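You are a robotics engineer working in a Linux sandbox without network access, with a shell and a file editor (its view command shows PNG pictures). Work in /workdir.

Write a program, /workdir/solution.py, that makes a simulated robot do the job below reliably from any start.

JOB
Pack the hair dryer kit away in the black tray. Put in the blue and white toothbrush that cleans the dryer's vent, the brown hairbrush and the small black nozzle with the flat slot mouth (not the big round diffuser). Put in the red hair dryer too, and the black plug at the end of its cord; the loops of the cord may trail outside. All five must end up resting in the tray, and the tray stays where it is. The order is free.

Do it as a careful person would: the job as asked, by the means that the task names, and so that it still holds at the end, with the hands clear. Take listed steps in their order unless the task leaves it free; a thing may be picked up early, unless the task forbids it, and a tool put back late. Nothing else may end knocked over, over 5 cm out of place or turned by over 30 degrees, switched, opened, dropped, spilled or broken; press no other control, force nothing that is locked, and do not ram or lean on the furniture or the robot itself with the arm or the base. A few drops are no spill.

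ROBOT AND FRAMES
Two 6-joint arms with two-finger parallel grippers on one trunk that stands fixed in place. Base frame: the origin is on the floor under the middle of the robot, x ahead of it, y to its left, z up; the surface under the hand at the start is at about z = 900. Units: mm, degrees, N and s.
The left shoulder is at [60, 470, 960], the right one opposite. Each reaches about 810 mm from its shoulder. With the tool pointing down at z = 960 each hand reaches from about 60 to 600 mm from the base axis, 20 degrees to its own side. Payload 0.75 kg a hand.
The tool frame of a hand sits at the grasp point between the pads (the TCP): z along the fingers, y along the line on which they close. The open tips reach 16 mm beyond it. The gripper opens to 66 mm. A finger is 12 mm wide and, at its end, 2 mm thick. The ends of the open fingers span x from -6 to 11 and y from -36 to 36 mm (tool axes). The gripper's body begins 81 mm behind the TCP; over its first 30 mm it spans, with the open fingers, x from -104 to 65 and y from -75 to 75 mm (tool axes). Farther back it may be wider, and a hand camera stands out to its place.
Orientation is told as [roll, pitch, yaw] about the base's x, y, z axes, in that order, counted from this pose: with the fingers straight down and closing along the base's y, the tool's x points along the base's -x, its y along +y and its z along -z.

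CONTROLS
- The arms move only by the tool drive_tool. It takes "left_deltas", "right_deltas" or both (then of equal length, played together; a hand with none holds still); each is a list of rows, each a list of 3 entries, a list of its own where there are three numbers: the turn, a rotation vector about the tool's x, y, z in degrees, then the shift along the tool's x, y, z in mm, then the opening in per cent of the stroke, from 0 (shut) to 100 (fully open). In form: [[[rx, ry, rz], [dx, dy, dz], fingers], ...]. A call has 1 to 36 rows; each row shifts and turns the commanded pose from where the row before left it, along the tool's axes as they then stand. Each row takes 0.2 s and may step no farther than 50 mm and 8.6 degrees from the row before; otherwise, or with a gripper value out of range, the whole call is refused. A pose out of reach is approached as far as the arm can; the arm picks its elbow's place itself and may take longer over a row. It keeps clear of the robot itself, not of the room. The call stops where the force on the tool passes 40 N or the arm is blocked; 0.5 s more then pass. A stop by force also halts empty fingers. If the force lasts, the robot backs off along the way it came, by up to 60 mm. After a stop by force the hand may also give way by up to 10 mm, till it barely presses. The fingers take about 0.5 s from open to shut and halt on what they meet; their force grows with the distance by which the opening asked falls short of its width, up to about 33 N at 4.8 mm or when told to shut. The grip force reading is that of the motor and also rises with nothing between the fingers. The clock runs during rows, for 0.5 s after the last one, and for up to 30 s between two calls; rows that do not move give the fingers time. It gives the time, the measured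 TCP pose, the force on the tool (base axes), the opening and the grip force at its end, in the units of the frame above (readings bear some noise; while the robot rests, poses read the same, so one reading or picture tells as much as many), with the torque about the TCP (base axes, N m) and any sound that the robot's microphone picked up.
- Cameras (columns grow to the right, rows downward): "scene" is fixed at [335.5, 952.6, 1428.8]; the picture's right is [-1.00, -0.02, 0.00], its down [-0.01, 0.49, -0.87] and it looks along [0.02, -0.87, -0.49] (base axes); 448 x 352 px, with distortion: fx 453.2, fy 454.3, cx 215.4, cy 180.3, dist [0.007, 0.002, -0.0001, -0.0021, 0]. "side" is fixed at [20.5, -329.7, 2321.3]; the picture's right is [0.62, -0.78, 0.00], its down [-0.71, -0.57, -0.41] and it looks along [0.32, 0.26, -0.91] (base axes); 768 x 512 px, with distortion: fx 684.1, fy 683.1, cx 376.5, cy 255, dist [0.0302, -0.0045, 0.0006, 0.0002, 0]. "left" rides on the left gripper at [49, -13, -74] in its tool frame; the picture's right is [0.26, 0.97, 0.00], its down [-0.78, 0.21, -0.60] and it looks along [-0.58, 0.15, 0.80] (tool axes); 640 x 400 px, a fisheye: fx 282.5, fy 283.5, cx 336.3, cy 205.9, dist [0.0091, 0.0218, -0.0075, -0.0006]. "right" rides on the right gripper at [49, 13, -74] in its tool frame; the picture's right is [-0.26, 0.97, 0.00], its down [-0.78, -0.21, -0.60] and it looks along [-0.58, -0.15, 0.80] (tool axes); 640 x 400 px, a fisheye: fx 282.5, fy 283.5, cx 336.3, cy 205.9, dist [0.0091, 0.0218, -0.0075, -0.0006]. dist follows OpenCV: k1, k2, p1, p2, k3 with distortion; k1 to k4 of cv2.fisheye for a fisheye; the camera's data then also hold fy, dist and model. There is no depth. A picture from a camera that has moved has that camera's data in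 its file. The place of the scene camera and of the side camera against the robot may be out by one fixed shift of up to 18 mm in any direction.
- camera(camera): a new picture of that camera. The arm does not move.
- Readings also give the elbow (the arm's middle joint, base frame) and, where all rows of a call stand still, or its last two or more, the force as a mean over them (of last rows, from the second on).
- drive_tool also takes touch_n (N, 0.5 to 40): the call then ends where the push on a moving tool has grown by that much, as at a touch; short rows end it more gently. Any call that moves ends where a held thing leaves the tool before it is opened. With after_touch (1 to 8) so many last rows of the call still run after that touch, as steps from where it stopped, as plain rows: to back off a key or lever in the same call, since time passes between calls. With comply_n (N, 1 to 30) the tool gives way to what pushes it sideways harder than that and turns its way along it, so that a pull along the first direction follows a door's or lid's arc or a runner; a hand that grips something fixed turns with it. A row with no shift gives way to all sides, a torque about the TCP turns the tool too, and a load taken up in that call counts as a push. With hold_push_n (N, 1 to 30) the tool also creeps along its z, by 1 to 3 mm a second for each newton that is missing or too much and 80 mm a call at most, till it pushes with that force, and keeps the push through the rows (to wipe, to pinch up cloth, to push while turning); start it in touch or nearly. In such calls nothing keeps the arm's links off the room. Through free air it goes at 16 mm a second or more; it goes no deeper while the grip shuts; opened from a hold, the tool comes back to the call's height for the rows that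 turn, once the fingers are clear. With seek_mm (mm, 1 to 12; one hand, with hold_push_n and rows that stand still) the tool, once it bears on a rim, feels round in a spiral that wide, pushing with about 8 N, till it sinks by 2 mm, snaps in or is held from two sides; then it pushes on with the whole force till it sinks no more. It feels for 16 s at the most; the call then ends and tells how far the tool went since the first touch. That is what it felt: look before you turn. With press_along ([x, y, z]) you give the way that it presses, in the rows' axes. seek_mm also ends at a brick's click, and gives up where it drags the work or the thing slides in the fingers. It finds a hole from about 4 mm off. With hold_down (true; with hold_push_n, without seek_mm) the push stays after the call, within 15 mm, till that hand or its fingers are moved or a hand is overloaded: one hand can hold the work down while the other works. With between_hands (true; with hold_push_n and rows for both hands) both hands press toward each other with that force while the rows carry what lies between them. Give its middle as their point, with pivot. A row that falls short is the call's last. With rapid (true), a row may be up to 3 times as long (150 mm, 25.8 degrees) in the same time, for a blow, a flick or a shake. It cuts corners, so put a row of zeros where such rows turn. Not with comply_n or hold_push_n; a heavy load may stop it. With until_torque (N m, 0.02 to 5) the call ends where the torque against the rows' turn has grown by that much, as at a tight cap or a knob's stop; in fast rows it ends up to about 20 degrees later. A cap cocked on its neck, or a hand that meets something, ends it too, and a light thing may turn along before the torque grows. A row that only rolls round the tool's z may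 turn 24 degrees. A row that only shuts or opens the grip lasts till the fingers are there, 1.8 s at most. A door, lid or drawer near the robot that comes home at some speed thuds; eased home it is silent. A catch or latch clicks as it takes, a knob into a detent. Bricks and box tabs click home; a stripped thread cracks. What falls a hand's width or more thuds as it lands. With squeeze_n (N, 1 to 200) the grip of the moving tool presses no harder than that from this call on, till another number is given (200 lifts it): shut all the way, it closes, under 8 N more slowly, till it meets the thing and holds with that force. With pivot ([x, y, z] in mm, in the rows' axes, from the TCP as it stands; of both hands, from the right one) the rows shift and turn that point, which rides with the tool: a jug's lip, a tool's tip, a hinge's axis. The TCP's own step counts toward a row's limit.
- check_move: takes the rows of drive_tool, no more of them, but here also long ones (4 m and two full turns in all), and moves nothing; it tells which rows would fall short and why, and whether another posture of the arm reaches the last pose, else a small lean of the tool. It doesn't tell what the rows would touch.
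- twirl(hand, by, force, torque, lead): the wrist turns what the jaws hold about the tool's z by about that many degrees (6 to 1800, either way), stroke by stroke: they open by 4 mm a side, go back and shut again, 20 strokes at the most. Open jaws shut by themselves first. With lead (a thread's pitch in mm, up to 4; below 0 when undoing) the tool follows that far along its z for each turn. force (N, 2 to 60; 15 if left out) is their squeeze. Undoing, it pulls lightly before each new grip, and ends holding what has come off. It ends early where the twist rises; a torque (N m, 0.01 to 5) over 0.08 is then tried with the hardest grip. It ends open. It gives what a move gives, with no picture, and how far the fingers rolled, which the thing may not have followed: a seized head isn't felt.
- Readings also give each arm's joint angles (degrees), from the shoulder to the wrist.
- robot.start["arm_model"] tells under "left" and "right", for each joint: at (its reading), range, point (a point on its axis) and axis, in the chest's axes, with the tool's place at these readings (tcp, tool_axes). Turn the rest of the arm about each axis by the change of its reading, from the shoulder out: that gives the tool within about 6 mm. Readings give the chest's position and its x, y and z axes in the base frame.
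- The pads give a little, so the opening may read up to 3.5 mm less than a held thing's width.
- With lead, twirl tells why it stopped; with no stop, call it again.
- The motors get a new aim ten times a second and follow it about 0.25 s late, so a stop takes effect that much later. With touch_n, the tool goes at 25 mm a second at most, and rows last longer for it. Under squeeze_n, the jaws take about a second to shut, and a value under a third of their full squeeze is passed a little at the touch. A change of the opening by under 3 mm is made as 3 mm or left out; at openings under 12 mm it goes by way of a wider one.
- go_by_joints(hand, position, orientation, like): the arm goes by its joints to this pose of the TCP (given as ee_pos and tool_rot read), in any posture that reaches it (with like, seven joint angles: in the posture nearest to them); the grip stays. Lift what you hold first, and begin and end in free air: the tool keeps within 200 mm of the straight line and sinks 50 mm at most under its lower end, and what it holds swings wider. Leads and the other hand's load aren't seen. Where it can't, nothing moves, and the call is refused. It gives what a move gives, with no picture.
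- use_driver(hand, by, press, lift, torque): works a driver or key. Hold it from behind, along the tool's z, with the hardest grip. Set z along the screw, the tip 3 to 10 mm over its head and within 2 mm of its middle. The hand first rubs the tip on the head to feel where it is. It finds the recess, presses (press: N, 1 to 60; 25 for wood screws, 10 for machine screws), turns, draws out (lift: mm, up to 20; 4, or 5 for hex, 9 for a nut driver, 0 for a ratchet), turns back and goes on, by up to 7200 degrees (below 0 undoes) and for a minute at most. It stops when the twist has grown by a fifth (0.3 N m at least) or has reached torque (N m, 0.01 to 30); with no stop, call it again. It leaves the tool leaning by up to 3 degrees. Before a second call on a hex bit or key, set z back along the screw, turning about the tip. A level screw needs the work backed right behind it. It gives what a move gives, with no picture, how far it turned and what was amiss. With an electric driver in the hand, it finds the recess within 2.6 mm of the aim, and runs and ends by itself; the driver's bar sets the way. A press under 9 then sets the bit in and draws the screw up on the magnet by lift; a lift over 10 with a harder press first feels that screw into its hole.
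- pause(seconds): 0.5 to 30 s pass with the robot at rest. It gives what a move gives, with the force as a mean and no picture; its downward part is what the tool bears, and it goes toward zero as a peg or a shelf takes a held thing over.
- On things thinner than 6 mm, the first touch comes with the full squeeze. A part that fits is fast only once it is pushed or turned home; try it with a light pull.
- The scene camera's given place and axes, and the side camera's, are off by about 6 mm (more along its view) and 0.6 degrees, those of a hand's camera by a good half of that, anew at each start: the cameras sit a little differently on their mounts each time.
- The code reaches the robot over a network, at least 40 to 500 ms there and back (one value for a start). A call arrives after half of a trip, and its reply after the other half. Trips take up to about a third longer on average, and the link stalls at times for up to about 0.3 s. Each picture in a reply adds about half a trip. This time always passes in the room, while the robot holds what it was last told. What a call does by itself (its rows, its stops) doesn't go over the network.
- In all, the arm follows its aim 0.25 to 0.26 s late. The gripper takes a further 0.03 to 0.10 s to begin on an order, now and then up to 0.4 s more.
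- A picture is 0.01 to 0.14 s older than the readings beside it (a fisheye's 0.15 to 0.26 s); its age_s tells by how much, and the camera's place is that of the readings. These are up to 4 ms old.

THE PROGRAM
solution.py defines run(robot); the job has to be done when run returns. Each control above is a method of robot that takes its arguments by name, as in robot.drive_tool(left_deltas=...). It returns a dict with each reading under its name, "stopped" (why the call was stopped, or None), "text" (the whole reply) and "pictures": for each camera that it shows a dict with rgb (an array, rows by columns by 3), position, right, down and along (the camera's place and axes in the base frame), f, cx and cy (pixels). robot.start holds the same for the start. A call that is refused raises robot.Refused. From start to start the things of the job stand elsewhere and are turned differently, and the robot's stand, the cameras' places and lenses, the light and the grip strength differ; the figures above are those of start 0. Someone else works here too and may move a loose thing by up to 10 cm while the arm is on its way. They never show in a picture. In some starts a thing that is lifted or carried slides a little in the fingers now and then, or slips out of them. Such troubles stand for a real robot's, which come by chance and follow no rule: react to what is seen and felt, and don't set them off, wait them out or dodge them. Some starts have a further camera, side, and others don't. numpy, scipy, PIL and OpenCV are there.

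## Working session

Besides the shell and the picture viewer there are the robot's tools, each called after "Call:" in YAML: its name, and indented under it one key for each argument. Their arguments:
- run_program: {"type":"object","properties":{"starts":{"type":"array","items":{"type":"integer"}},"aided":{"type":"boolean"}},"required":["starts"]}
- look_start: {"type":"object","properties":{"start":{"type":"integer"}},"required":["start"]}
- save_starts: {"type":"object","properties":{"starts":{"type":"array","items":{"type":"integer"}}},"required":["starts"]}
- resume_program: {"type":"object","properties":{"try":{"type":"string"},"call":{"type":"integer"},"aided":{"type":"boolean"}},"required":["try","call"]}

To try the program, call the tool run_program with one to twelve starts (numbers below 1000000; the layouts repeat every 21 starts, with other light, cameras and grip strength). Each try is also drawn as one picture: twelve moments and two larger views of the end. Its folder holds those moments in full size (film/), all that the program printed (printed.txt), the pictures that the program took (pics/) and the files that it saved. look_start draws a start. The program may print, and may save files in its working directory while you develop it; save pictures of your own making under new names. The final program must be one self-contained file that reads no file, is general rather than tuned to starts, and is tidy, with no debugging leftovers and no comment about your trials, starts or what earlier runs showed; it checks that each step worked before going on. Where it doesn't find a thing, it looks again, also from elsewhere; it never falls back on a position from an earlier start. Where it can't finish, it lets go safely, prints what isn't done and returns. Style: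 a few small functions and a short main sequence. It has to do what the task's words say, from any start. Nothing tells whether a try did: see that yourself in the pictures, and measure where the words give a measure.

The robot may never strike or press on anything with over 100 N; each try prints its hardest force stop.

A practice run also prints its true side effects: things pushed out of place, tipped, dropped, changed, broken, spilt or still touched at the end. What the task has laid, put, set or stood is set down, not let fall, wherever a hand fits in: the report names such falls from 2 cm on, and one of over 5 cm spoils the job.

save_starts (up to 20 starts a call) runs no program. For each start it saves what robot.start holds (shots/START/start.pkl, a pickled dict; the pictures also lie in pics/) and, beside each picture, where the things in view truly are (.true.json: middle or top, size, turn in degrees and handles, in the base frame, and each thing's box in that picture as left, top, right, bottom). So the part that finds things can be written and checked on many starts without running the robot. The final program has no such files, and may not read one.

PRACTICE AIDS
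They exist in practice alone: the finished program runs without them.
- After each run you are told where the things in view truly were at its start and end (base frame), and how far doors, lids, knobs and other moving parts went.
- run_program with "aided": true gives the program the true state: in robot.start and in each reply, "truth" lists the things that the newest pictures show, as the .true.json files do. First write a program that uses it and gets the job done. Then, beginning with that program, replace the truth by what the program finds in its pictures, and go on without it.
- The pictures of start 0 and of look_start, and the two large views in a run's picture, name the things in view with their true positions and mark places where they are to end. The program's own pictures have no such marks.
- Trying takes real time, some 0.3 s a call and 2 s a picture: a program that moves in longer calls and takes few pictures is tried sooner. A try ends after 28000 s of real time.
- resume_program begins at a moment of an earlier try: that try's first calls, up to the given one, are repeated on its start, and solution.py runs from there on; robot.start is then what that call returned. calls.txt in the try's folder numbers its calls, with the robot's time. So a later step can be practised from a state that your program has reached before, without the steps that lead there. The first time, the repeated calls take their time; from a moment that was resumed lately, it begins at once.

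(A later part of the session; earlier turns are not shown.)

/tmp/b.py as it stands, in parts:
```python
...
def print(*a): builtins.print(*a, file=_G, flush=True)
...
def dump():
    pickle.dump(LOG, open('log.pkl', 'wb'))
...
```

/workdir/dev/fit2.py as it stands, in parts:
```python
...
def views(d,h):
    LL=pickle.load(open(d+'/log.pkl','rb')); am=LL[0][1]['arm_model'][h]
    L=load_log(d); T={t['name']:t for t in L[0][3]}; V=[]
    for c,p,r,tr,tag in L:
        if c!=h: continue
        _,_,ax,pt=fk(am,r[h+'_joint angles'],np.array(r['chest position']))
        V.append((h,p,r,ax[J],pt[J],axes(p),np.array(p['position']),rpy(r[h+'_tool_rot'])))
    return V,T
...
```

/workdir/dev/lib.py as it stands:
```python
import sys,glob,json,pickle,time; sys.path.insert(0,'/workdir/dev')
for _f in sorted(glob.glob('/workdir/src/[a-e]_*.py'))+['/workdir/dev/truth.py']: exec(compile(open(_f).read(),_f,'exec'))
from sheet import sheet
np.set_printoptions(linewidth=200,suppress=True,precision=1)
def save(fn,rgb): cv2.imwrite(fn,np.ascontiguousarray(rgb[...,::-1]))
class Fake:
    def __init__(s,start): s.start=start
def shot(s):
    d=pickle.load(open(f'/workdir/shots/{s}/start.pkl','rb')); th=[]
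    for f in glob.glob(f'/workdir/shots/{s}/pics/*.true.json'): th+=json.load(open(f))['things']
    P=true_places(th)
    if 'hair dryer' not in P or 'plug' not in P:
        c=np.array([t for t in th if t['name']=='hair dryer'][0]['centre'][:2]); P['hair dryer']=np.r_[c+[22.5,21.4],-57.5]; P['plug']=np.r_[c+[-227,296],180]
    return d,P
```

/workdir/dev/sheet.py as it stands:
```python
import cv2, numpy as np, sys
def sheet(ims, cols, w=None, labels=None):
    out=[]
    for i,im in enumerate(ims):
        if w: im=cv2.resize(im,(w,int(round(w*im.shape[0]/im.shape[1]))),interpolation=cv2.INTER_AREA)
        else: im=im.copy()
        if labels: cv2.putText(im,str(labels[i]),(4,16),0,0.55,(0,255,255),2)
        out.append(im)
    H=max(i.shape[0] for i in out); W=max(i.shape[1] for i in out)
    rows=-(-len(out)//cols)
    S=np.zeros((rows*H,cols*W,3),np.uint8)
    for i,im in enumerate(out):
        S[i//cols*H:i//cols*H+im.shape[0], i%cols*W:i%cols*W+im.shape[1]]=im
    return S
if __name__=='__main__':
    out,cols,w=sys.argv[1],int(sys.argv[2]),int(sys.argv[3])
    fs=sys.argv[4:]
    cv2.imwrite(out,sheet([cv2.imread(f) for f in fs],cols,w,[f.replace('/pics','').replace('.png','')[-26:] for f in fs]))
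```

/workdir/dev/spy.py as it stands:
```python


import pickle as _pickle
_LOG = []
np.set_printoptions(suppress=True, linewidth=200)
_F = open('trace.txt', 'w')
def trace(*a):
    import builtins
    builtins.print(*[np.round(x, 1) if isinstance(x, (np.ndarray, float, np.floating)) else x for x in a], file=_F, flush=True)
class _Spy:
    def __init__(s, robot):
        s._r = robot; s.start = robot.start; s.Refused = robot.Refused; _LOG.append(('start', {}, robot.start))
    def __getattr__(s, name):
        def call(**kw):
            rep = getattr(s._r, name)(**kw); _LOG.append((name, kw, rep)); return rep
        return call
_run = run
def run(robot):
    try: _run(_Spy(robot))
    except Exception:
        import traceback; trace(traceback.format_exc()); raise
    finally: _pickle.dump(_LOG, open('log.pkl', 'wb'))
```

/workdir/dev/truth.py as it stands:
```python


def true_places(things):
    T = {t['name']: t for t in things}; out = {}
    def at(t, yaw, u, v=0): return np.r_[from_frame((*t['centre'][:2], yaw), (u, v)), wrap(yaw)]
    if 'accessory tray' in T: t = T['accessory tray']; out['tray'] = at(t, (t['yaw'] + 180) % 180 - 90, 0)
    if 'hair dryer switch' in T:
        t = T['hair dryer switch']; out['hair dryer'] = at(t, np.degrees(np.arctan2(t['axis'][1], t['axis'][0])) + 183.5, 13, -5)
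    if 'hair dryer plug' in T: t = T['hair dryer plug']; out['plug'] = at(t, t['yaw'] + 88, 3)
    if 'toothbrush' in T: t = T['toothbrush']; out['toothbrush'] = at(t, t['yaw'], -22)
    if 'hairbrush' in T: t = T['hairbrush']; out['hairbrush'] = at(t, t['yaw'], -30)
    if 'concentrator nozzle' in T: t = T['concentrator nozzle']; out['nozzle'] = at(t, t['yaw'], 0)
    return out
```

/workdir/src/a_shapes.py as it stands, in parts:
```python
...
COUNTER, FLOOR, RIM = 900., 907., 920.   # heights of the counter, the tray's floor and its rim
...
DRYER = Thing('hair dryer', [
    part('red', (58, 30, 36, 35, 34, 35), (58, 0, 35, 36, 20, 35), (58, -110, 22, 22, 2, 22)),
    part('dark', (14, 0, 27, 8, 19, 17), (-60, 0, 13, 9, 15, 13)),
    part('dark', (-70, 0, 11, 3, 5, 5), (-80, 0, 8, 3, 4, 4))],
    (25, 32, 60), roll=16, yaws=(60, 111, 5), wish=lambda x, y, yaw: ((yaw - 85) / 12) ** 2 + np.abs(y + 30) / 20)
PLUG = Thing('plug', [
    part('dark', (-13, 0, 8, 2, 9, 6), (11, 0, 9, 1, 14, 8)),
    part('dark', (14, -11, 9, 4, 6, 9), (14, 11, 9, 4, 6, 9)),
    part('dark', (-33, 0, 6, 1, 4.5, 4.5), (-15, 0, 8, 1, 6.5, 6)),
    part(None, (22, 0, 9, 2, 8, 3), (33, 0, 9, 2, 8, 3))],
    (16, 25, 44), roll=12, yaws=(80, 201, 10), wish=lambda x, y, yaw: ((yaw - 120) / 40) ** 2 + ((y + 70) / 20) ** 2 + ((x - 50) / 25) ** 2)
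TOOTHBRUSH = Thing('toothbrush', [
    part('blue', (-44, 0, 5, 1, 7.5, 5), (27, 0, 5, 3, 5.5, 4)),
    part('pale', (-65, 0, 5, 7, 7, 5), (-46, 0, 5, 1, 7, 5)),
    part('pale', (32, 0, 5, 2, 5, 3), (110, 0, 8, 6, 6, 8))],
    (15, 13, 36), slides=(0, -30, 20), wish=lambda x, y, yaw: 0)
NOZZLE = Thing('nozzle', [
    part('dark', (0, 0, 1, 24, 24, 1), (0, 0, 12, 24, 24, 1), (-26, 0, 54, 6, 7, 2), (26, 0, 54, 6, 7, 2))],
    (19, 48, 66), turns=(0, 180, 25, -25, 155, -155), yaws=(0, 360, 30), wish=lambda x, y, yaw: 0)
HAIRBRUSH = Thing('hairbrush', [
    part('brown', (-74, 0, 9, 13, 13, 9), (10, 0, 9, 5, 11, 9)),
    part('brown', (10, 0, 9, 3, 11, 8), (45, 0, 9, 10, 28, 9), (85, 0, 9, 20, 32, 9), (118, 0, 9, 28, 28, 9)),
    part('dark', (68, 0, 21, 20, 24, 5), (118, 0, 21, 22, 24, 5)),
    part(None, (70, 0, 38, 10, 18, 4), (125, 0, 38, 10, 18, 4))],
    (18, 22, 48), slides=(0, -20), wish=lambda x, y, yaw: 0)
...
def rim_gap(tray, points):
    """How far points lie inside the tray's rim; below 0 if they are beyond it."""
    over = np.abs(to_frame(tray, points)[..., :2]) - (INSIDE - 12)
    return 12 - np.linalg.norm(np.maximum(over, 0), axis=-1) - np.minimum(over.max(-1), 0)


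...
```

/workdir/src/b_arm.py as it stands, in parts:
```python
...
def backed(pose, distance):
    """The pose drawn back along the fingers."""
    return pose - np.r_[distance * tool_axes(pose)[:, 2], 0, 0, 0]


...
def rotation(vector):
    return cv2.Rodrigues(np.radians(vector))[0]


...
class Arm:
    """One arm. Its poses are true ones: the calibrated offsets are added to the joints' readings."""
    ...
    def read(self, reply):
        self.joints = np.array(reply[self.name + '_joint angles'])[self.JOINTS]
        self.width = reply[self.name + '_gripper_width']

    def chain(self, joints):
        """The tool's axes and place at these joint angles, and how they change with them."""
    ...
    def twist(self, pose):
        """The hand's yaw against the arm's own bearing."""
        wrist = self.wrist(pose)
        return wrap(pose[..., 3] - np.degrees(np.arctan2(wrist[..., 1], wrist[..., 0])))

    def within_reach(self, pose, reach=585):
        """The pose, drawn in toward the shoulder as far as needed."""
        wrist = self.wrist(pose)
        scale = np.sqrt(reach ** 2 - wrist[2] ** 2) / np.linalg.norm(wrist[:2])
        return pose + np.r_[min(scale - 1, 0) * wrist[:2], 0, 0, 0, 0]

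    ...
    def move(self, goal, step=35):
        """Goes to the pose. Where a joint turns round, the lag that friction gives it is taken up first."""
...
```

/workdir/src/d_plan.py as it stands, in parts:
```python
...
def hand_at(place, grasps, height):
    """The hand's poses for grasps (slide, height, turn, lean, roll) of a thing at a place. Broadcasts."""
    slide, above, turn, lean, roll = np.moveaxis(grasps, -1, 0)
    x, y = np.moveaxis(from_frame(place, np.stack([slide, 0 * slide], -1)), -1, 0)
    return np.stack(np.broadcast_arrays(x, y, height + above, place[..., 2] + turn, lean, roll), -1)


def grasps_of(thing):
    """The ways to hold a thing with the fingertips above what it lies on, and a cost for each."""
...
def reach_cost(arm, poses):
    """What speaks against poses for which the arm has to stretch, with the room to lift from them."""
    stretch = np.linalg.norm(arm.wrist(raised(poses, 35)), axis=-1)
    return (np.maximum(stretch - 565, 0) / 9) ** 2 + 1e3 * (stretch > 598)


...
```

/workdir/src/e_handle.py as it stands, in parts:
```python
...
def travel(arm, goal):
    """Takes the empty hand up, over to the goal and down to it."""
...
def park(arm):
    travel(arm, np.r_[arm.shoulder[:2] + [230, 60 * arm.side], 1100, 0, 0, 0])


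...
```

View /workdir/v/a.png

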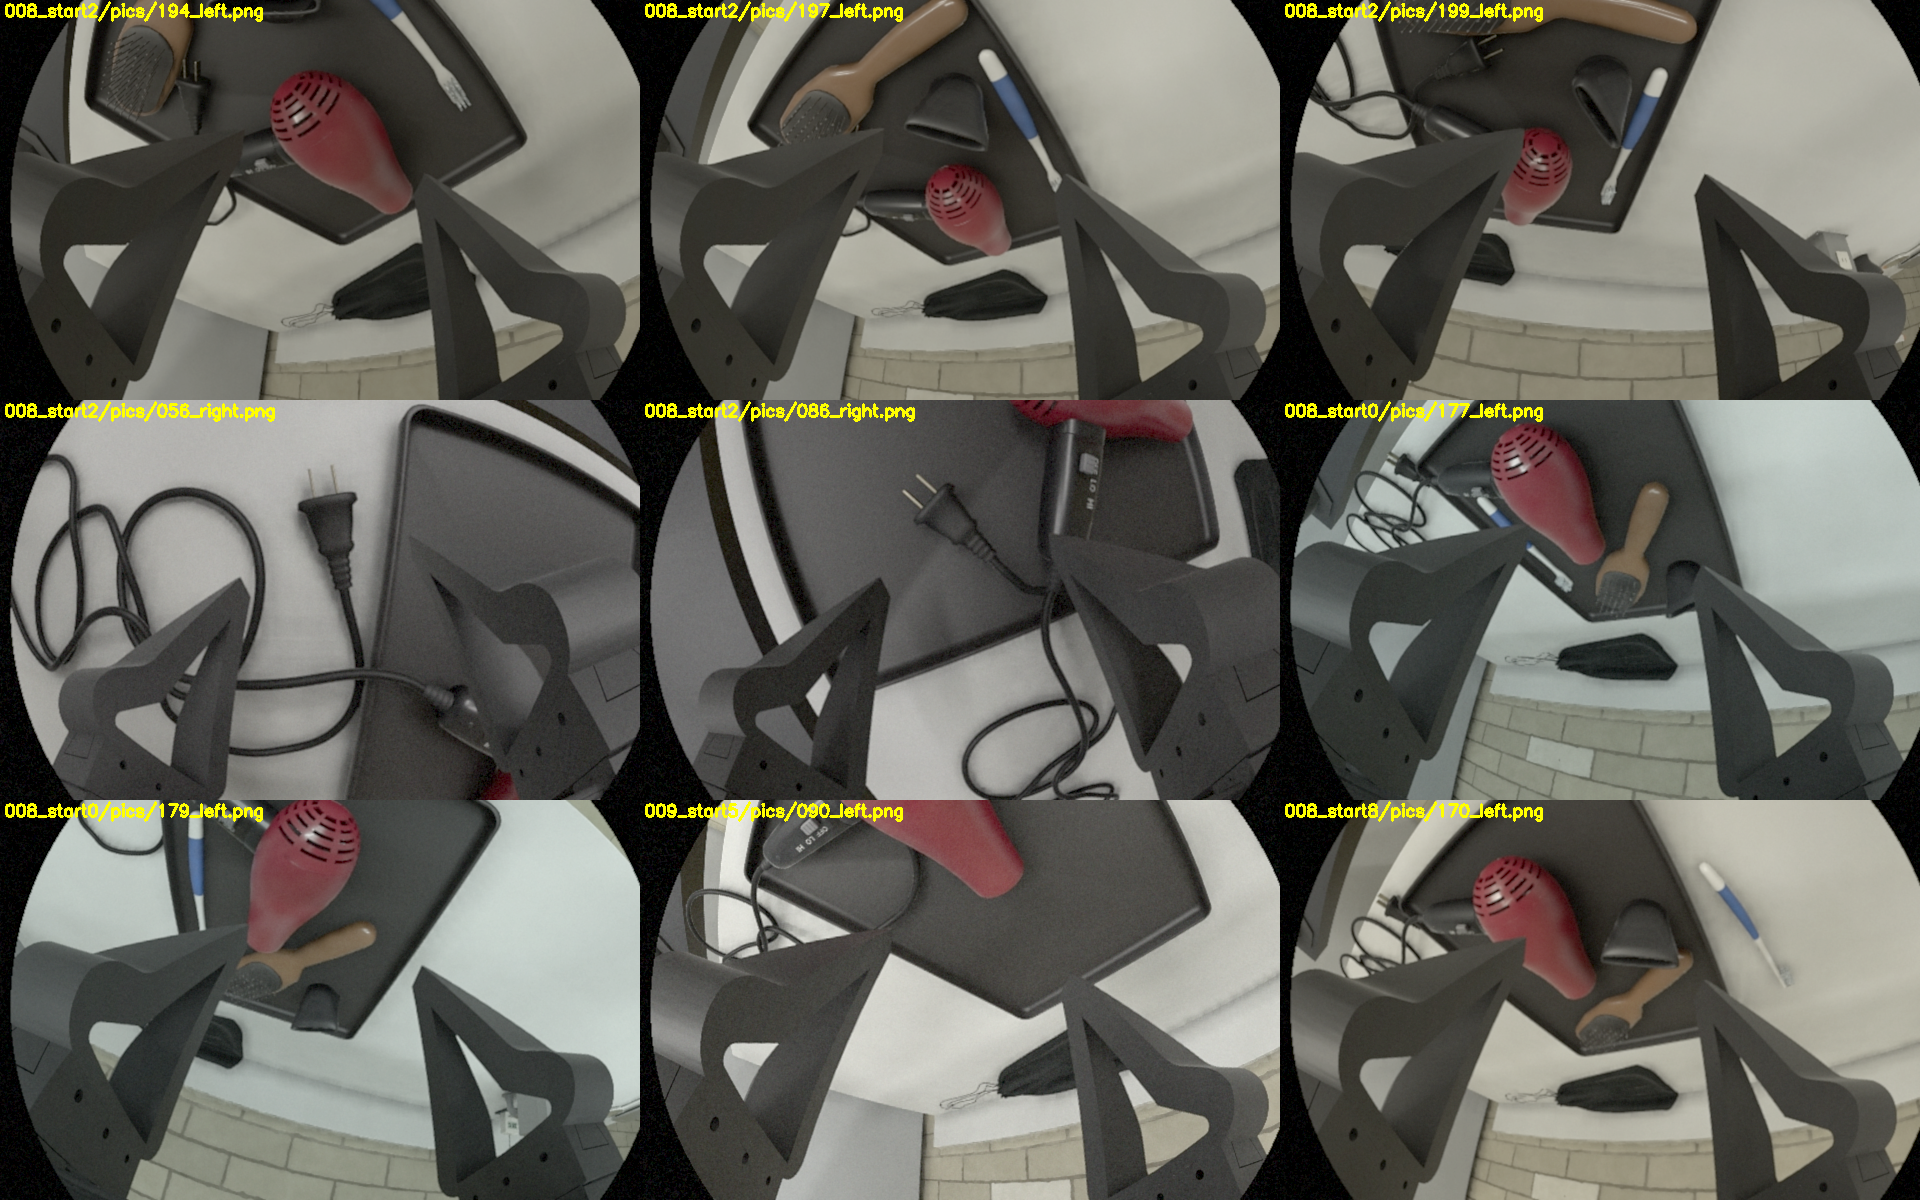

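```bash
cd /workdir; cat > dev/m2.py <<'E'


KIT = [DRYER, PLUG, HAIRBRUSH, TOOTHBRUSH, NOZZLE]
SURVEY = {
    'left': [(300, 130, 1110, 0, 10, 0), (400, 150, 1090, -75, 10, 0), (440, 230, 1090, -30, 20, 0), (430, 300, 1110, -90, 0, 0),
             (330, 330, 1120, 0, 0, 0), (470, 400, 1090, 0, 15, 0), (420, 450, 1110, 90, 0, 0), (400, 200, 1090, 60, 0, 0)],
    'right': [(490, -400, 1080, 0, 20, 0), (440, -300, 1080, -50, 0, 0), (330, -150, 1100, 30, 10, 0), (400, -100, 1080, 75, 20, 0), (300, -30, 1080, 20, 25, 0), (380, -130, 1070, 130, 0, -10)]}
def run(robot):
    arms = [Arm(robot, n) for n in ('left', 'right')]
    P = true_places(robot.start['truth'])
    def update(cam='side'):
        rep = robot.camera(camera=cam); P.update(true_places(rep['truth']))
    park(arms[1])
    for a in arms:
        for p in SURVEY[a.name]:
            q = a.within_reach(np.array(p, float), 575); trace(p, q)
            travel(a, q); update(a.name)
        for t in (KIT[2:] if a.name == 'left' else KIT[:2]):
            grasps, cost = grasps_of(t); picks = hand_at(P[t.name], grasps, COUNTER)
            pick = picks[np.argmin(cost + reach_cost(a, picks) + 1e3 * (abs(a.twist(picks)) > 160))]
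            trace(t.name, pick)
            travel(a, backed(pick, 100)); update(a.name); a.move(backed(pick, 65)); update(a.name)
        park(a)
E
cat src/a_shapes.py src/b_arm.py src/d_plan.py src/e_handle.py dev/truth.py dev/m2.py dev/spy.py > solution.py
```

```text
(no output)
```

Call:
run_program:
  starts: [105,108,109,113,114,116,121,123]
  aided: true

```text
start 105: the program ran to its end; ended at 124 s after 64 calls; force stops 0; side effects: none; picture: runs/010_start105/film.png
truly, at the start (base frame, mm): toothbrush middle [550.0, 330.0, 908.0], turned -18.0 degrees; accessory tray middle [470.0, 130.0, 910.0], turned -90.0 degrees; hairbrush middle [342.0, 440.0, 920.0], turned -12.0 degrees; concentrator nozzle middle [373.0, 330.0, 928.0], turned -122.0 degrees; hair dryer plug middle [376.0, -40.0, 909.0], turned 92.0 degrees; hair dryer middle [600.0, -336.0, 921.0], turned 130.0 degrees; hair dryer cord middle [441.0, -216.0, 905.0]; hair dryer switch middle [620.0, -301.0, 942.0], slid to 0.0 (shut 0.0, open 22.0)
truly, at the end (base frame, mm): toothbrush middle [550.0, 330.0, 908.0], turned -18.0 degrees; accessory tray middle [470.0, 130.0, 910.0], turned -90.0 degrees; hairbrush middle [342.0, 440.0, 920.0], turned -12.0 degrees; concentrator nozzle middle [373.0, 330.0, 928.0], turned -122.0 degrees; hair dryer plug middle [376.0, -40.0, 909.0], turned 92.0 degrees; hair dryer middle [600.0, -336.0, 921.0], turned 130.0 degrees; hair dryer cord middle [441.0, -216.0, 905.0]; outlet switch middle [646.0, 695.0, 1017.0], turned to -12.0 degrees (shut -12.0, open 12.0); hair dryer switch middle [620.0, -301.0, 942.0], slid to 0.0 (shut 0.0, open 22.0)
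truly, parts that move: hair dryer switch slides from 0 (shut) to 22 (open) mm: 0 at the start, 0 to 0 on the way, 0 at the end; outlet switch turns from -12 (shut) to 12 (open) degrees: -12 at the start, -12 to -12 on the way, -12 at the end

start 108: the program ran to its end; ended at 128 s after 64 calls; force stops 0; side effects: none; picture: runs/010_start108/film.png
truly, at the start (base frame, mm): toothbrush middle [581.0, 319.0, 908.0], turned -81.0 degrees; accessory tray middle [470.0, 30.0, 910.0], turned -90.0 degrees; hairbrush middle [369.0, 388.0, 920.0], turned 29.0 degrees; concentrator nozzle middle [340.0, 236.0, 928.0], turned -151.0 degrees; hair dryer plug middle [376.0, -140.0, 909.0], turned 92.0 degrees; hair dryer middle [600.0, -436.0, 921.0], turned 130.0 degrees; hair dryer cord middle [441.0, -316.0, 905.0]
truly, at the end (base frame, mm): toothbrush middle [581.0, 319.0, 908.0], turned -81.0 degrees; accessory tray middle [470.0, 30.0, 910.0], turned -90.0 degrees; hairbrush middle [369.0, 388.0, 920.0], turned 29.0 degrees; concentrator nozzle middle [340.0, 236.0, 928.0], turned -151.0 degrees; hair dryer plug middle [376.0, -140.0, 909.0], turned 92.0 degrees; hair dryer middle [600.0, -436.0, 921.0], turned 130.0 degrees; hair dryer cord middle [441.0, -316.0, 905.0]; outlet switch middle [646.0, 595.0, 1017.0], turned to -12.0 degrees (shut -12.0, open 12.0); hair dryer switch middle [620.0, -401.0, 942.0], slid to 0.0 (shut 0.0, open 22.0); fan wheel middle [664.0, -445.0, 939.0], turned to 0.0 degrees (shut 0.0, open 360.0)
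truly, parts that move: hair dryer switch slides from 0 (shut) to 22 (open) mm: 0 at the start, 0 to 0 on the way, 0 at the end; fan wheel turns from 0 (shut) to 360 (open) degrees: 0 at the start, 0 to 0 on the way, 0 at the end; outlet switch turns from -12 (shut) to 12 (open) degrees: -12 at the start, -12 to -12 on the way, -12 at the end

start 109: the program ran to its end; ended at 149 s after 65 calls; force stops 0; side effects: none; picture: runs/010_start109/film.png
truly, at the start (base frame, mm): toothbrush middle [575.0, 280.0, 908.0], turned 27.0 degrees; accessory tray middle [567.0, 79.0, 910.0], turned -89.0 degrees; hairbrush middle [501.0, 498.0, 920.0], turned -106.0 degrees; concentrator nozzle middle [419.0, 275.0, 928.0], turned 0.0 degrees; hair dryer plug middle [426.0, -90.0, 909.0], turned 92.0 degrees; hair dryer middle [650.0, -386.0, 921.0], turned 130.0 degrees; hair dryer cord middle [491.0, -266.0, 905.0]
truly, at the end (base frame, mm): toothbrush middle [575.0, 280.0, 908.0], turned 27.0 degrees; accessory tray middle [567.0, 79.0, 910.0], turned -89.0 degrees; hairbrush middle [501.0, 498.0, 920.0], turned -106.0 degrees; concentrator nozzle middle [419.0, 275.0, 928.0], turned 0.0 degrees; hair dryer plug middle [426.0, -90.0, 909.0], turned 92.0 degrees; hair dryer middle [650.0, -386.0, 921.0], turned 130.0 degrees; hair dryer cord middle [491.0, -266.0, 905.0]; outlet switch middle [696.0, 645.0, 1017.0], turned to -12.0 degrees (shut -12.0, open 12.0)
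truly, parts that move: outlet switch turns from -12 (shut) to 12 (open) degrees: -12 at the start, -12 to -12 on the way, -12 at the end; hair dryer switch slides from 0 (shut) to 22 (open) mm: 0 at the start, 0 to 0 on the way, 0 at the end

start 113: the program ran to its end; ended at 134 s after 62 calls; force stops 0; side effects: none; picture: runs/010_start113/film.png
truly, at the start (base frame, mm): toothbrush middle [566.0, 301.0, 908.0], turned 9.0 degrees; accessory tray middle [520.0, 130.0, 910.0], turned -90.0 degrees; hairbrush middle [592.0, 493.0, 920.0], turned -93.0 degrees; concentrator nozzle middle [372.0, 342.0, 928.0], turned -166.0 degrees; hair dryer plug middle [426.0, -40.0, 909.0], turned 92.0 degrees; hair dryer middle [650.0, -336.0, 921.0], turned 130.0 degrees; hair dryer cord middle [491.0, -216.0, 905.0]
truly, at the end (base frame, mm): toothbrush middle [566.0, 301.0, 908.0], turned 9.0 degrees; accessory tray middle [520.0, 130.0, 910.0], turned -90.0 degrees; hairbrush middle [592.0, 493.0, 920.0], turned -93.0 degrees; concentrator nozzle middle [372.0, 342.0, 928.0], turned -166.0 degrees; hair dryer plug middle [426.0, -40.0, 909.0], turned 92.0 degrees; hair dryer middle [650.0, -336.0, 921.0], turned 130.0 degrees; hair dryer cord middle [491.0, -216.0, 905.0]; outlet switch middle [696.0, 695.0, 1017.0], turned to -12.0 degrees (shut -12.0, open 12.0)
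truly, parts that move: outlet switch turns from -12 (shut) to 12 (open) degrees: -12 at the start, -12 to -12 on the way, -12 at the end; hair dryer switch slides from 0 (shut) to 22 (open) mm: 0 at the start, 0 to 0 on the way, 0 at the end

start 114: the program ran to its end; ended at 127 s after 64 calls; force stops 0; side effects: none; picture: runs/010_start114/film.png
truly, at the start (base frame, mm): toothbrush middle [657.0, 277.0, 908.0], turned -172.0 degrees; accessory tray middle [520.0, 80.0, 910.0], turned -90.0 degrees; hairbrush middle [579.0, 412.0, 920.0], turned 5.0 degrees; concentrator nozzle middle [404.0, 272.0, 928.0], turned 103.0 degrees; hair dryer plug middle [426.0, -90.0, 909.0], turned 92.0 degrees; hair dryer middle [650.0, -386.0, 921.0], turned 130.0 degrees; comb middle [450.0, 1000.0, 902.0], turned -90.0 degrees; hair dryer cord middle [491.0, -266.0, 905.0]; outlet switch middle [696.0, 645.0, 1017.0], turned to -12.0 degrees (shut -12.0, open 12.0)
truly, at the end (base frame, mm): toothbrush middle [657.0, 277.0, 908.0], turned -172.0 degrees; accessory tray middle [520.0, 80.0, 910.0], turned -90.0 degrees; hairbrush middle [579.0, 412.0, 920.0], turned 5.0 degrees; concentrator nozzle middle [404.0, 272.0, 928.0], turned 103.0 degrees; hair dryer plug middle [426.0, -90.0, 909.0], turned 92.0 degrees; hair dryer middle [650.0, -386.0, 921.0], turned 130.0 degrees; hair dryer cord middle [491.0, -266.0, 905.0]; outlet switch middle [696.0, 645.0, 1017.0], turned to -12.0 degrees (shut -12.0, open 12.0)
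truly, parts that move: outlet switch turns from -12 (shut) to 12 (open) degrees: -12 at the start, -12 to -12 on the way, -12 at the end; hair dryer switch slides from 0 (shut) to 22 (open) mm: 0 at the start, 0 to 0 on the way, 0 at the end

start 116: the program crashed; ended at 89 s after 48 calls; force stops 0; side effects: none; picture: runs/010_start116/film.png
truly, at the start (base frame, mm): toothbrush middle [631.0, 320.0, 908.0], turned -11.0 degrees; accessory tray middle [447.0, 137.0, 910.0], turned 91.0 degrees; hairbrush middle [397.0, 476.0, 920.0], turned 23.0 degrees; concentrator nozzle middle [444.0, 331.0, 928.0], turned -83.0 degrees; hair dryer plug middle [426.0, -40.0, 909.0], turned 92.0 degrees; hair dryer middle [650.0, -336.0, 921.0], turned 130.0 degrees; hair dryer cord middle [491.0, -216.0, 905.0]
truly, at the end (base frame, mm): toothbrush middle [631.0, 320.0, 908.0], turned -11.0 degrees; accessory tray middle [447.0, 137.0, 910.0], turned 91.0 degrees; hairbrush middle [397.0, 476.0, 920.0], turned 23.0 degrees; concentrator nozzle middle [444.0, 331.0, 928.0], turned -83.0 degrees; hair dryer plug middle [426.0, -40.0, 909.0], turned 92.0 degrees; hair dryer middle [650.0, -336.0, 921.0], turned 130.0 degrees; hair dryer cord middle [491.0, -216.0, 905.0]; outlet switch middle [696.0, 695.0, 1017.0], turned to -12.0 degrees (shut -12.0, open 12.0)
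truly, parts that move: outlet switch turns from -12 (shut) to 12 (open) degrees: -12 at the start, -12 to -12 on the way, -12 at the end
Traceback (most recent call last):
  File "solution.py", line 507, in run
    try: _run(_Spy(robot))
         ~~~~^^^^^^^^^^^^^
  File "solution.py", line 484, in run
    grasps, cost = grasps_of(t); picks = hand_at(P[t.name], grasps, COUNTER)
                                                 ~^^^^^^^^
KeyError: 'hair dryer'

start 121: the program ran to its end; ended at 127 s after 64 calls; force stops 0; side effects: none; picture: runs/010_start121/film.png
truly, at the start (base frame, mm): toothbrush middle [482.0, 215.0, 908.0], turned 173.0 degrees; accessory tray middle [470.0, 30.0, 910.0], turned -90.0 degrees; hairbrush middle [511.0, 382.0, 920.0], turned -68.0 degrees; concentrator nozzle middle [279.0, 234.0, 928.0], turned -109.0 degrees; hair dryer plug middle [376.0, -140.0, 909.0], turned 92.0 degrees; hair dryer middle [600.0, -436.0, 921.0], turned 130.0 degrees; hair dryer cord middle [441.0, -316.0, 905.0]
truly, at the end (base frame, mm): toothbrush middle [482.0, 215.0, 908.0], turned 173.0 degrees; accessory tray middle [470.0, 30.0, 910.0], turned -90.0 degrees; hairbrush middle [511.0, 382.0, 920.0], turned -68.0 degrees; concentrator nozzle middle [279.0, 234.0, 928.0], turned -109.0 degrees; hair dryer plug middle [376.0, -140.0, 909.0], turned 92.0 degrees; hair dryer middle [600.0, -436.0, 921.0], turned 130.0 degrees; hair dryer cord middle [441.0, -316.0, 905.0]; outlet switch middle [646.0, 595.0, 1017.0], turned to -12.0 degrees (shut -12.0, open 12.0); hair dryer switch middle [620.0, -401.0, 942.0], slid to 0.0 (shut 0.0, open 22.0)
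truly, parts that move: hair dryer switch slides from 0 (shut) to 22 (open) mm: 0 at the start, 0 to 0 on the way, 0 at the end; outlet switch turns from -12 (shut) to 12 (open) degrees: -12 at the start, -12 to -12 on the way, -12 at the end; fan wheel turns from 0 (shut) to 360 (open) degrees: 0 at the start, 0 to 0 on the way, 0 at the end

start 123: the program ran to its end; ended at 148 s after 64 calls; force stops 0; side effects: none; picture: runs/010_start123/film.png
truly, at the start (base frame, mm): toothbrush middle [614.0, 324.0, 908.0], turned 177.0 degrees; accessory tray middle [470.0, 130.0, 910.0], turned -90.0 degrees; hairbrush middle [396.0, 534.0, 920.0], turned 103.0 degrees; concentrator nozzle middle [277.0, 421.0, 928.0], turned 139.0 degrees; hair dryer plug middle [376.0, -40.0, 909.0], turned 92.0 degrees; hair dryer middle [600.0, -336.0, 921.0], turned 130.0 degrees; hair dryer cord middle [441.0, -216.0, 905.0]; hair dryer switch middle [620.0, -301.0, 942.0], slid to 0.0 (shut 0.0, open 22.0); outlet switch middle [646.0, 695.0, 1017.0], turned to -12.0 degrees (shut -12.0, open 12.0)
truly, at the end (base frame, mm): toothbrush middle [614.0, 324.0, 908.0], turned 177.0 degrees; accessory tray middle [470.0, 130.0, 910.0], turned -90.0 degrees; hairbrush middle [338.0, 561.0, 920.0], turned 114.0 degrees; concentrator nozzle middle [277.0, 421.0, 928.0], turned 139.0 degrees; hair dryer plug middle [376.0, -40.0, 909.0], turned 92.0 degrees; hair dryer middle [600.0, -336.0, 921.0], turned 130.0 degrees; outlet switch middle [646.0, 695.0, 1017.0], turned to -12.0 degrees (shut -12.0, open 12.0); hair dryer cord middle [441.0, -216.0, 905.0]; hair dryer switch middle [620.0, -301.0, 942.0], slid to 0.0 (shut 0.0, open 22.0)
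truly, parts that move: hair dryer switch slides from 0 (shut) to 22 (open) mm: 0 at the start, 0 to 0 on the way, 0 at the end; outlet switch turns from -12 (shut) to 12 (open) degrees: -12 at the start, -12 to -12 on the way, -12 at the end
```

```bash
cd /workdir; cat > src/c_vision.py <<'E'


# ---------------------------------------------------------------- seeing

# Where the open fingers show in the left hand's picture; in the right hand's they are mirrored.
FINGERS = [[(-40, 150), (30, 128), (110, 133), (264, 108), (268, 165), (215, 260), (170, 370), (140, 400), (-40, 400)],
           [(400, 185), (420, 148), (545, 226), (600, 236), (630, 270), (680, 400), (423, 400), (416, 280)]]
LENS = np.array([1, .0091, .0218, -.0075, -.0006])


def soft(value):
    return np.clip(value, -1, 1)


class View:
    """A picture of a hand camera, with how much each pixel looks like each colour (-1 to 1)."""

    def __init__(self, arm, picture):
        self.arm, self.joints, self.picture = arm, arm.joints, picture
        self.centre, self.focal = np.array([picture['cx'], picture['cy']]), np.array([picture['f'], picture['fy']])
        self.lens = np.r_[picture['dist'][::-1], 1]
        clear = np.zeros(picture['rgb'].shape[:2], np.uint8)
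        cv2.circle(clear, tuple(map(int, self.centre)), 316, 1, -1)
        for finger in np.array(FINGERS[:1]), np.array(FINGERS[1:]):
            cv2.fillPoly(clear, finger if arm.side > 0 else finger * [-1, 1] + [674, 0], 0)
        self.clear = cv2.erode(clear, np.ones((3, 3)), borderValue=0) > 0
        rgb = cv2.GaussianBlur(picture['rgb'].astype(np.float32), (0, 0), .8)
        seen = rgb[self.clear]
        white = np.median(seen[seen.sum(1) > .7 * np.percentile(seen.sum(1), 97)], 0)
        self.light = (rgb / white).mean(2)
        red, green, blue = np.moveaxis(np.log(rgb / white + .06), 2, 0)
        warm, yellow = red - green, green - blue
        self.colours = {
            'red': soft(np.minimum(warm - .4, .3 * warm + .05 - yellow) / .1),
            'brown': soft(np.minimum(np.minimum(warm - .2, yellow - .1), yellow - .3 * warm) / .07),
            'blue': soft((blue - red - .4) / .15),
            'dark': soft(np.minimum(.45 - self.light, .25 - np.abs(red - blue)) / .08),
            'pale': soft(np.minimum(self.light - .4, .45 - np.abs(red - blue)) / .08)}

    def camera(self, errors=None):
        """The camera's true axes and place."""
        errors = self.arm.errors if errors is None else errors
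        (read_axes, read_tcp, _), (axes, tcp, _) = self.arm.chain(self.joints), self.arm.chain(self.joints + errors[:6])
        mount = read_axes.T @ np.array([self.picture[key] for key in ('right', 'down', 'along')]).T
        offset = read_axes.T @ (self.picture['position'] - read_tcp)
        return axes @ rotation(errors[6:9]) @ mount, tcp + axes @ (offset + errors[9:])

    def pixels(self, points):
        axes, eye = self.camera()
        rays = (points - eye) @ axes
        across = np.linalg.norm(rays[..., :2], axis=-1, keepdims=True) + 1e-9
        angle = np.arctan2(across, rays[..., 2:])
        return self.centre + self.focal * rays[..., :2] / across * angle * np.polyval(self.lens, angle ** 2)

    def rays(self, pixels):
        flat = (pixels - self.centre) / self.focal
        angle = bent = np.linalg.norm(flat, axis=-1, keepdims=True) + 1e-9
        for _ in range(5):
            angle = bent / np.polyval(self.lens, angle ** 2)
        return np.concatenate([flat / bent * np.sin(angle), np.cos(angle)], -1)

    def from_above(self, layers, grid):
        """Layers of the picture as they fall on a grid of points; zero where nothing is seen."""
        pixels = self.pixels(grid).astype(np.float32)
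        return [cv2.remap(np.float32(layer * self.clear), pixels, None, cv2.INTER_LINEAR) for layer in layers]

    def dark_borders(self):
        """Rays to the borders of large dark areas, and to points just beyond them."""
        dark = cv2.morphologyEx(np.uint8(self.light < .45), cv2.MORPH_OPEN, np.ones((13, 13)))
        border = (cv2.dilate(dark, np.ones((3, 3))) > dark) & (self.light > .45) & (cv2.erode(np.uint8(self.clear), np.ones((9, 9))) > 0)
        rows, columns = (index[::3] for index in np.nonzero(border))
        light = cv2.GaussianBlur(self.light, (0, 0), 2)
        outward = np.stack([slope[rows, columns] for slope in np.gradient(light)[::-1]], -1)
        outward /= np.linalg.norm(outward, axis=1, keepdims=True) + 1e-9
        pixels = np.c_[columns, rows] - outward / 2
        return self.rays(np.stack([pixels, pixels + 2 * outward]))


def grid_round(centre, half, cell, height):
    steps = np.arange(-int(half / cell), int(half / cell) + 1) * cell
    return np.stack(np.broadcast_arrays(centre[0] + steps, centre[1] + steps[:, None], height), -1)


def on_plane(eye, rays, height):
    return eye + rays * (height - eye[2]) / np.minimum(rays[..., 2:], -.05)


def spot_tray(views):
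    """The rough place of the tray: a dark oblong of its size with the light counter round it."""
    grid = grid_round((480, 0), 700, 8, RIM)
    dark = sum(view.from_above([soft((.45 - view.light) / .1)], grid)[0] for view in views)
    dark, best = soft(dark / 2), (-np.inf, None)
    for yaw in range(-90, 90, 5):
        gap = rim_gap((0, 0, yaw), grid_round((0, 0), 280, 8, 0))
        score = cv2.filter2D(dark, -1, np.select([gap > 50, gap > 0, gap > -20, gap > -50], [.3, 1, 0, -1]), borderType=cv2.BORDER_CONSTANT)
        best = max(best, (score.max(), (*grid.reshape(-1, 3)[score.argmax(), :2], yaw)))
    return np.array(best[1])


def fit_tray(views, tray, calibrate=False):
    """Fits the tray's place to its outline in the views, and their arm's errors if asked.

    Gives the place and how many points of the outline agree with it."""
    arm, borders = views[0].arm, [view.dark_borders() for view in views]
    spread = np.array([*calibrate[0], *calibrate[1]]) if calibrate else None

    def misses(values, borders):
        for view, rays in zip(views, borders):
            axes, eye = view.camera(values[3:] if calibrate else None)
            gaps = [rim_gap(values[:3], on_plane(eye, rays @ axes.T, height)) for height in (COUNTER, RIM - 3)]
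            yield np.maximum(*gaps) + 10, np.linalg.norm(on_plane(eye, rays[0] @ axes.T, RIM) - eye, axis=-1)
E
python3 - <<'E'
s=open('/workdir/src/c_vision.py').read()
s=s[:s.index('def fit_tray')]+'''def outline_miss(view, rays, tray, errors):
    """By how many pixels rays pass inside the tray's outline."""
    axes, eye = view.camera(errors)
    gap = np.maximum(*(rim_gap(tray, on_plane(eye, rays @ axes.T, height)) for height in (COUNTER, RIM - 3)))
    distance = np.linalg.norm(on_plane(eye, rays @ axes.T, RIM) - eye, axis=-1)
    return (gap + 10) * 280 * (eye[2] - RIM) ** .5 / distance ** 1.5


def fit_tray(views, tray, tray_spread, error_spread):
    """Fits the tray's place and the errors of the views' arms, each known to its spread, to the tray's outline.

    Sets the arms' errors; gives the place and, for each view, how many points of the outline agree."""
    arms = list({view.arm: None for view in views})
    prior = np.concatenate([tray] + [arm.errors for arm in arms])
    spread = np.concatenate([tray_spread] + [error_spread] * len(arms))
    borders = [view.dark_borders() for view in views]

    def misses(shift, borders):
        values = prior + shift * spread
        errors = dict(zip(arms, values[3:].reshape(-1, 12)))
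        return [outline_miss(view, rays, values[:3], errors[view.arm]) for view, rays in zip(views, borders)]

    shift = np.zeros(len(prior))
    for gate in (50, 30, 18, 10, 5, 3):
        near = [rays[0][(np.abs(at) < gate) & (at - beyond > .8)] for rays, (at, beyond) in zip(borders, misses(shift, borders))]
        scale = gate / 3
        shift = least_squares(lambda s: np.r_[np.arctan(np.concatenate(misses(s, near)) / scale), s * 2], shift, max_nfev=8).x
    values = prior + shift * spread
    for arm, errors in zip(arms, values[3:].reshape(-1, 12)):
        arm.errors = errors
    return values[:3], [np.sum(np.abs(miss) < 1.5) for miss in misses(shift, near)]
'''
s=s.replace("LENS = np.array([1, .0091, .0218, -.0075, -.0006])\n","")
open('/workdir/src/c_vision.py','w').write(s)
E
cat >> dev/lib.py <<'E'
def load(d):
    """views of a run: (view, truth places at that time)"""
    L=pickle.load(open(f'/workdir/runs/{d}/log.pkl','rb')); st=L[0][-1]; arms={n:Arm(Fake(st),n) for n in('left','right')}
    s=int(d.split('start')[1]); P=dict(shot(s%21)[1]); out=[]
    for e in L[1:]:
        r=e[-1]
        if 'left_ee_pos' in r:
            for a in arms.values(): a.read(r)
        if 'truth' in r and r.get('pictures'): P.update(true_places(r['truth']))
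        for c,p in r.get('pictures',{}).items():
            if c in arms: out.append((View(arms[c],p),dict(P)))
    return arms,out
ERR=np.array([1.5,.6,.6,3,3,3,.35,.35,.35,2.5,2.5,2.5])
E
cat > dev/c1.py <<'E'
from lib import *
from multiprocessing import Pool
def one(d):
    arms,V=load(d); P=V[0][1]; L=[v for v,_ in V if v.arm.name=='left'][:8]; R=[v for v,_ in V if v.arm.name=='right'][:6]
    t0=time.time(); t=spot_tray(L); txt=f'{d} true {P["tray"]} spot {t-P["tray"]} R {spot_tray(R)-P["tray"]}'
    t,n=fit_tray(L,t,[30,30,5],ERR); txt+=f' L {t-P["tray"]}'
    t,n=fit_tray(L+R,t,[30,30,5],ERR); txt+=f' both {t-P["tray"]} {[int(x) for x in n]} t{time.time()-t0:.0f}\n'
    for a in arms.values(): txt+=f'     {a.errors}\n'
    ims=[]
    for v in L+R:
        im=v.picture['rgb'].copy(); rays=v.dark_borders()[0]; m=outline_miss(v,rays,t,None)
        ax,eye=v.camera()
        for u,k in zip(v.pixels(eye+rays@ax.T*100),m): cv2.circle(im,tuple(map(int,u)),2,(0,255,0) if abs(k)<1.5 else (255,160,0) if abs(k)<5 else (255,0,0),-1)
        ims.append(im)
    save(f'/workdir/v/cal{d[-3:]}.png',sheet(ims,4,400))
    return txt,(d,t,{n:a.errors for n,a in arms.items()})
if __name__=='__main__':
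    R=Pool(2).map(one,sorted(x[14:] for x in glob.glob('/workdir/runs/010_*'))); print(''.join(r[0] for r in R)); pickle.dump({r[1][0]:r[1][1:] for r in R},open('/workdir/dev/cal.pkl','wb'))
E
export OMP_NUM_THREADS=1; time python3 dev/c1.py
```

```text
010_start105 true [470. 130.   0.] spot [ 2. 30.  5.] R [ 450. -170.    5.] L [21.9 -8.8  0. ] both [ 19.4 -13.   -1.1] [163, 143, 87, 175, 73, 68, 0, 156, 0, 0, 74, 164, 179, 197] t8
     [-0.5 -0.5  1.3  2.9 -5.4  1.3 -0.1  0.5  0.1 -7.2 -4.3  1.8]
     [-2.4  0.   1.1 -0.1  0.6 -2.1  0.1  0.2  0.1  0.1 -5.9 -1.5]
010_start108 true [470.  30.   0.] spot [10. 10.  5.] R [ 10. -22.  -5.] L [-0.1 -1.9  0.3] both [4.  3.  0.7] [231, 236, 110, 104, 63, 47, 0, 170, 41, 0, 185, 153, 154, 200] t7
     [-1.5  0.  -0.1  2.2  0.7 -0.5 -0.2 -0.5  0.  -1.   1.6  0.2]
     [-0.1 -0.6  0.8  1.7 -1.7  0.1  0.  -0.2  0.   0.3 -2.7 -1.9]
010_start109 true [567.  79.   1.] spot [17.  9.  4.] R [9. 1. 4.] L [ 1.  -1.7 -0.1] both [-1.1 -4.1 -0.4] [177, 275, 191, 148, 84, 5, 0, 51, 25, 0, 97, 211, 174, 215] t7
     [-0.6 -0.   0.2  1.9  0.5 -3.5 -0.2 -0.3  0.1 -3.8 -2.7  5.8]
     [-0.4 -0.3  0.3  0.8  1.6  0.2  0.2 -0.3  0.1  0.3 -3.7  0.7]
010_start113 true [520. 130.   0.] spot [16. -2.  5.] R [  0. -58.  -5.] L [-3.6  1.7  0.9] both [ 3.  11.3  2. ] [208, 231, 155, 196, 121, 31, 0, 69, 0, 0, 123, 179, 180, 223] t7
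     [-1.8  0.1 -0.5  1.3  2.8 -0.8 -0.3 -0.2 -0.  -1.5  2.8  5.3]
     [ 0.4  0.4  0.1  1.7 -4.1 -4.   0.  -0.1  0.   7.1 -3.3 -4.3]
010_start114 true [520.  80.   0.] spot [-16.  -8.   5.] R [ -8. -32.   5.] L [ 1.7 13.4  1.3] both [ 1.4 15.1  1.1] [233, 232, 139, 95, 49, 45, 0, 5, 23, 0, 111, 172, 204, 239] t8
     [ 0.3 -0.4  0.  -2.4  0.3  1.4 -0.4 -0.3 -0.   2.8  0.6  5.2]
     [ 0.8  0.3  0.3  1.1 -2.8  1.5  0.  -0.4  0.  -3.  -0.7 -1.9]
010_start116 true [447. 137.   1.] spot [ 9. 15.  4.] R [-7.  7.  4.] L [ 5.4 -5.6  0.1] both [ 6.6 -3.5  0.2] [209, 193, 127, 192, 117, 41, 0, 172, 0, 0, 146, 155, 124, 133] t7
     [-1.   0.2 -0.6  2.4 -0.2 -3.  -0.7  0.2  0.  -5.2  1.6  5. ]
     [-0.1 -0.2  0.8 -2.2 -0.3  1.1 -0.3 -0.4  0.  -5.6 -3.1  1.8]
010_start121 true [470.  30.   0.] spot [ 2. -6.  5.] R [ 2. 10.  0.] L [2.3 3.1 1. ] both [-4.2 -0.4  0.1] [171, 237, 99, 101, 24, 46, 0, 185, 25, 0, 243, 173, 58, 245] t7
     [ 0.4  0.2  0.2 -1.4 -0.2 -1.1 -0.2 -0.1  0.1 -1.4 -2.6 -3.7]
     [ 1.4 -0.2  0.4 -2.6  1.2  2.5  0.2 -0.1  0.  -1.   1.2 -4. ]
010_start123 true [470. 130.   0.] spot [ 2. -2. -5.] R [  2. -26.  -5.] L [-1.5 -4.  -0.1] both [4.6 3.7 0.9] [249, 223, 145, 190, 92, 35, 0, 156, 3, 0, 150, 178, 199, 206] t6
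     [-0.7  0.1 -0.3  0.   0.1  1.6 -0.3  0.  -0.1  4.6 -0.   0. ]
     [ 0.5 -0.1  0.8 -0.1 -2.7 -0.1 -0.3 -0.2 -0.  -0.7 -0.1  3.3]

real	0m31.726s
user	1m1.284s
sys	0m0.451s
```

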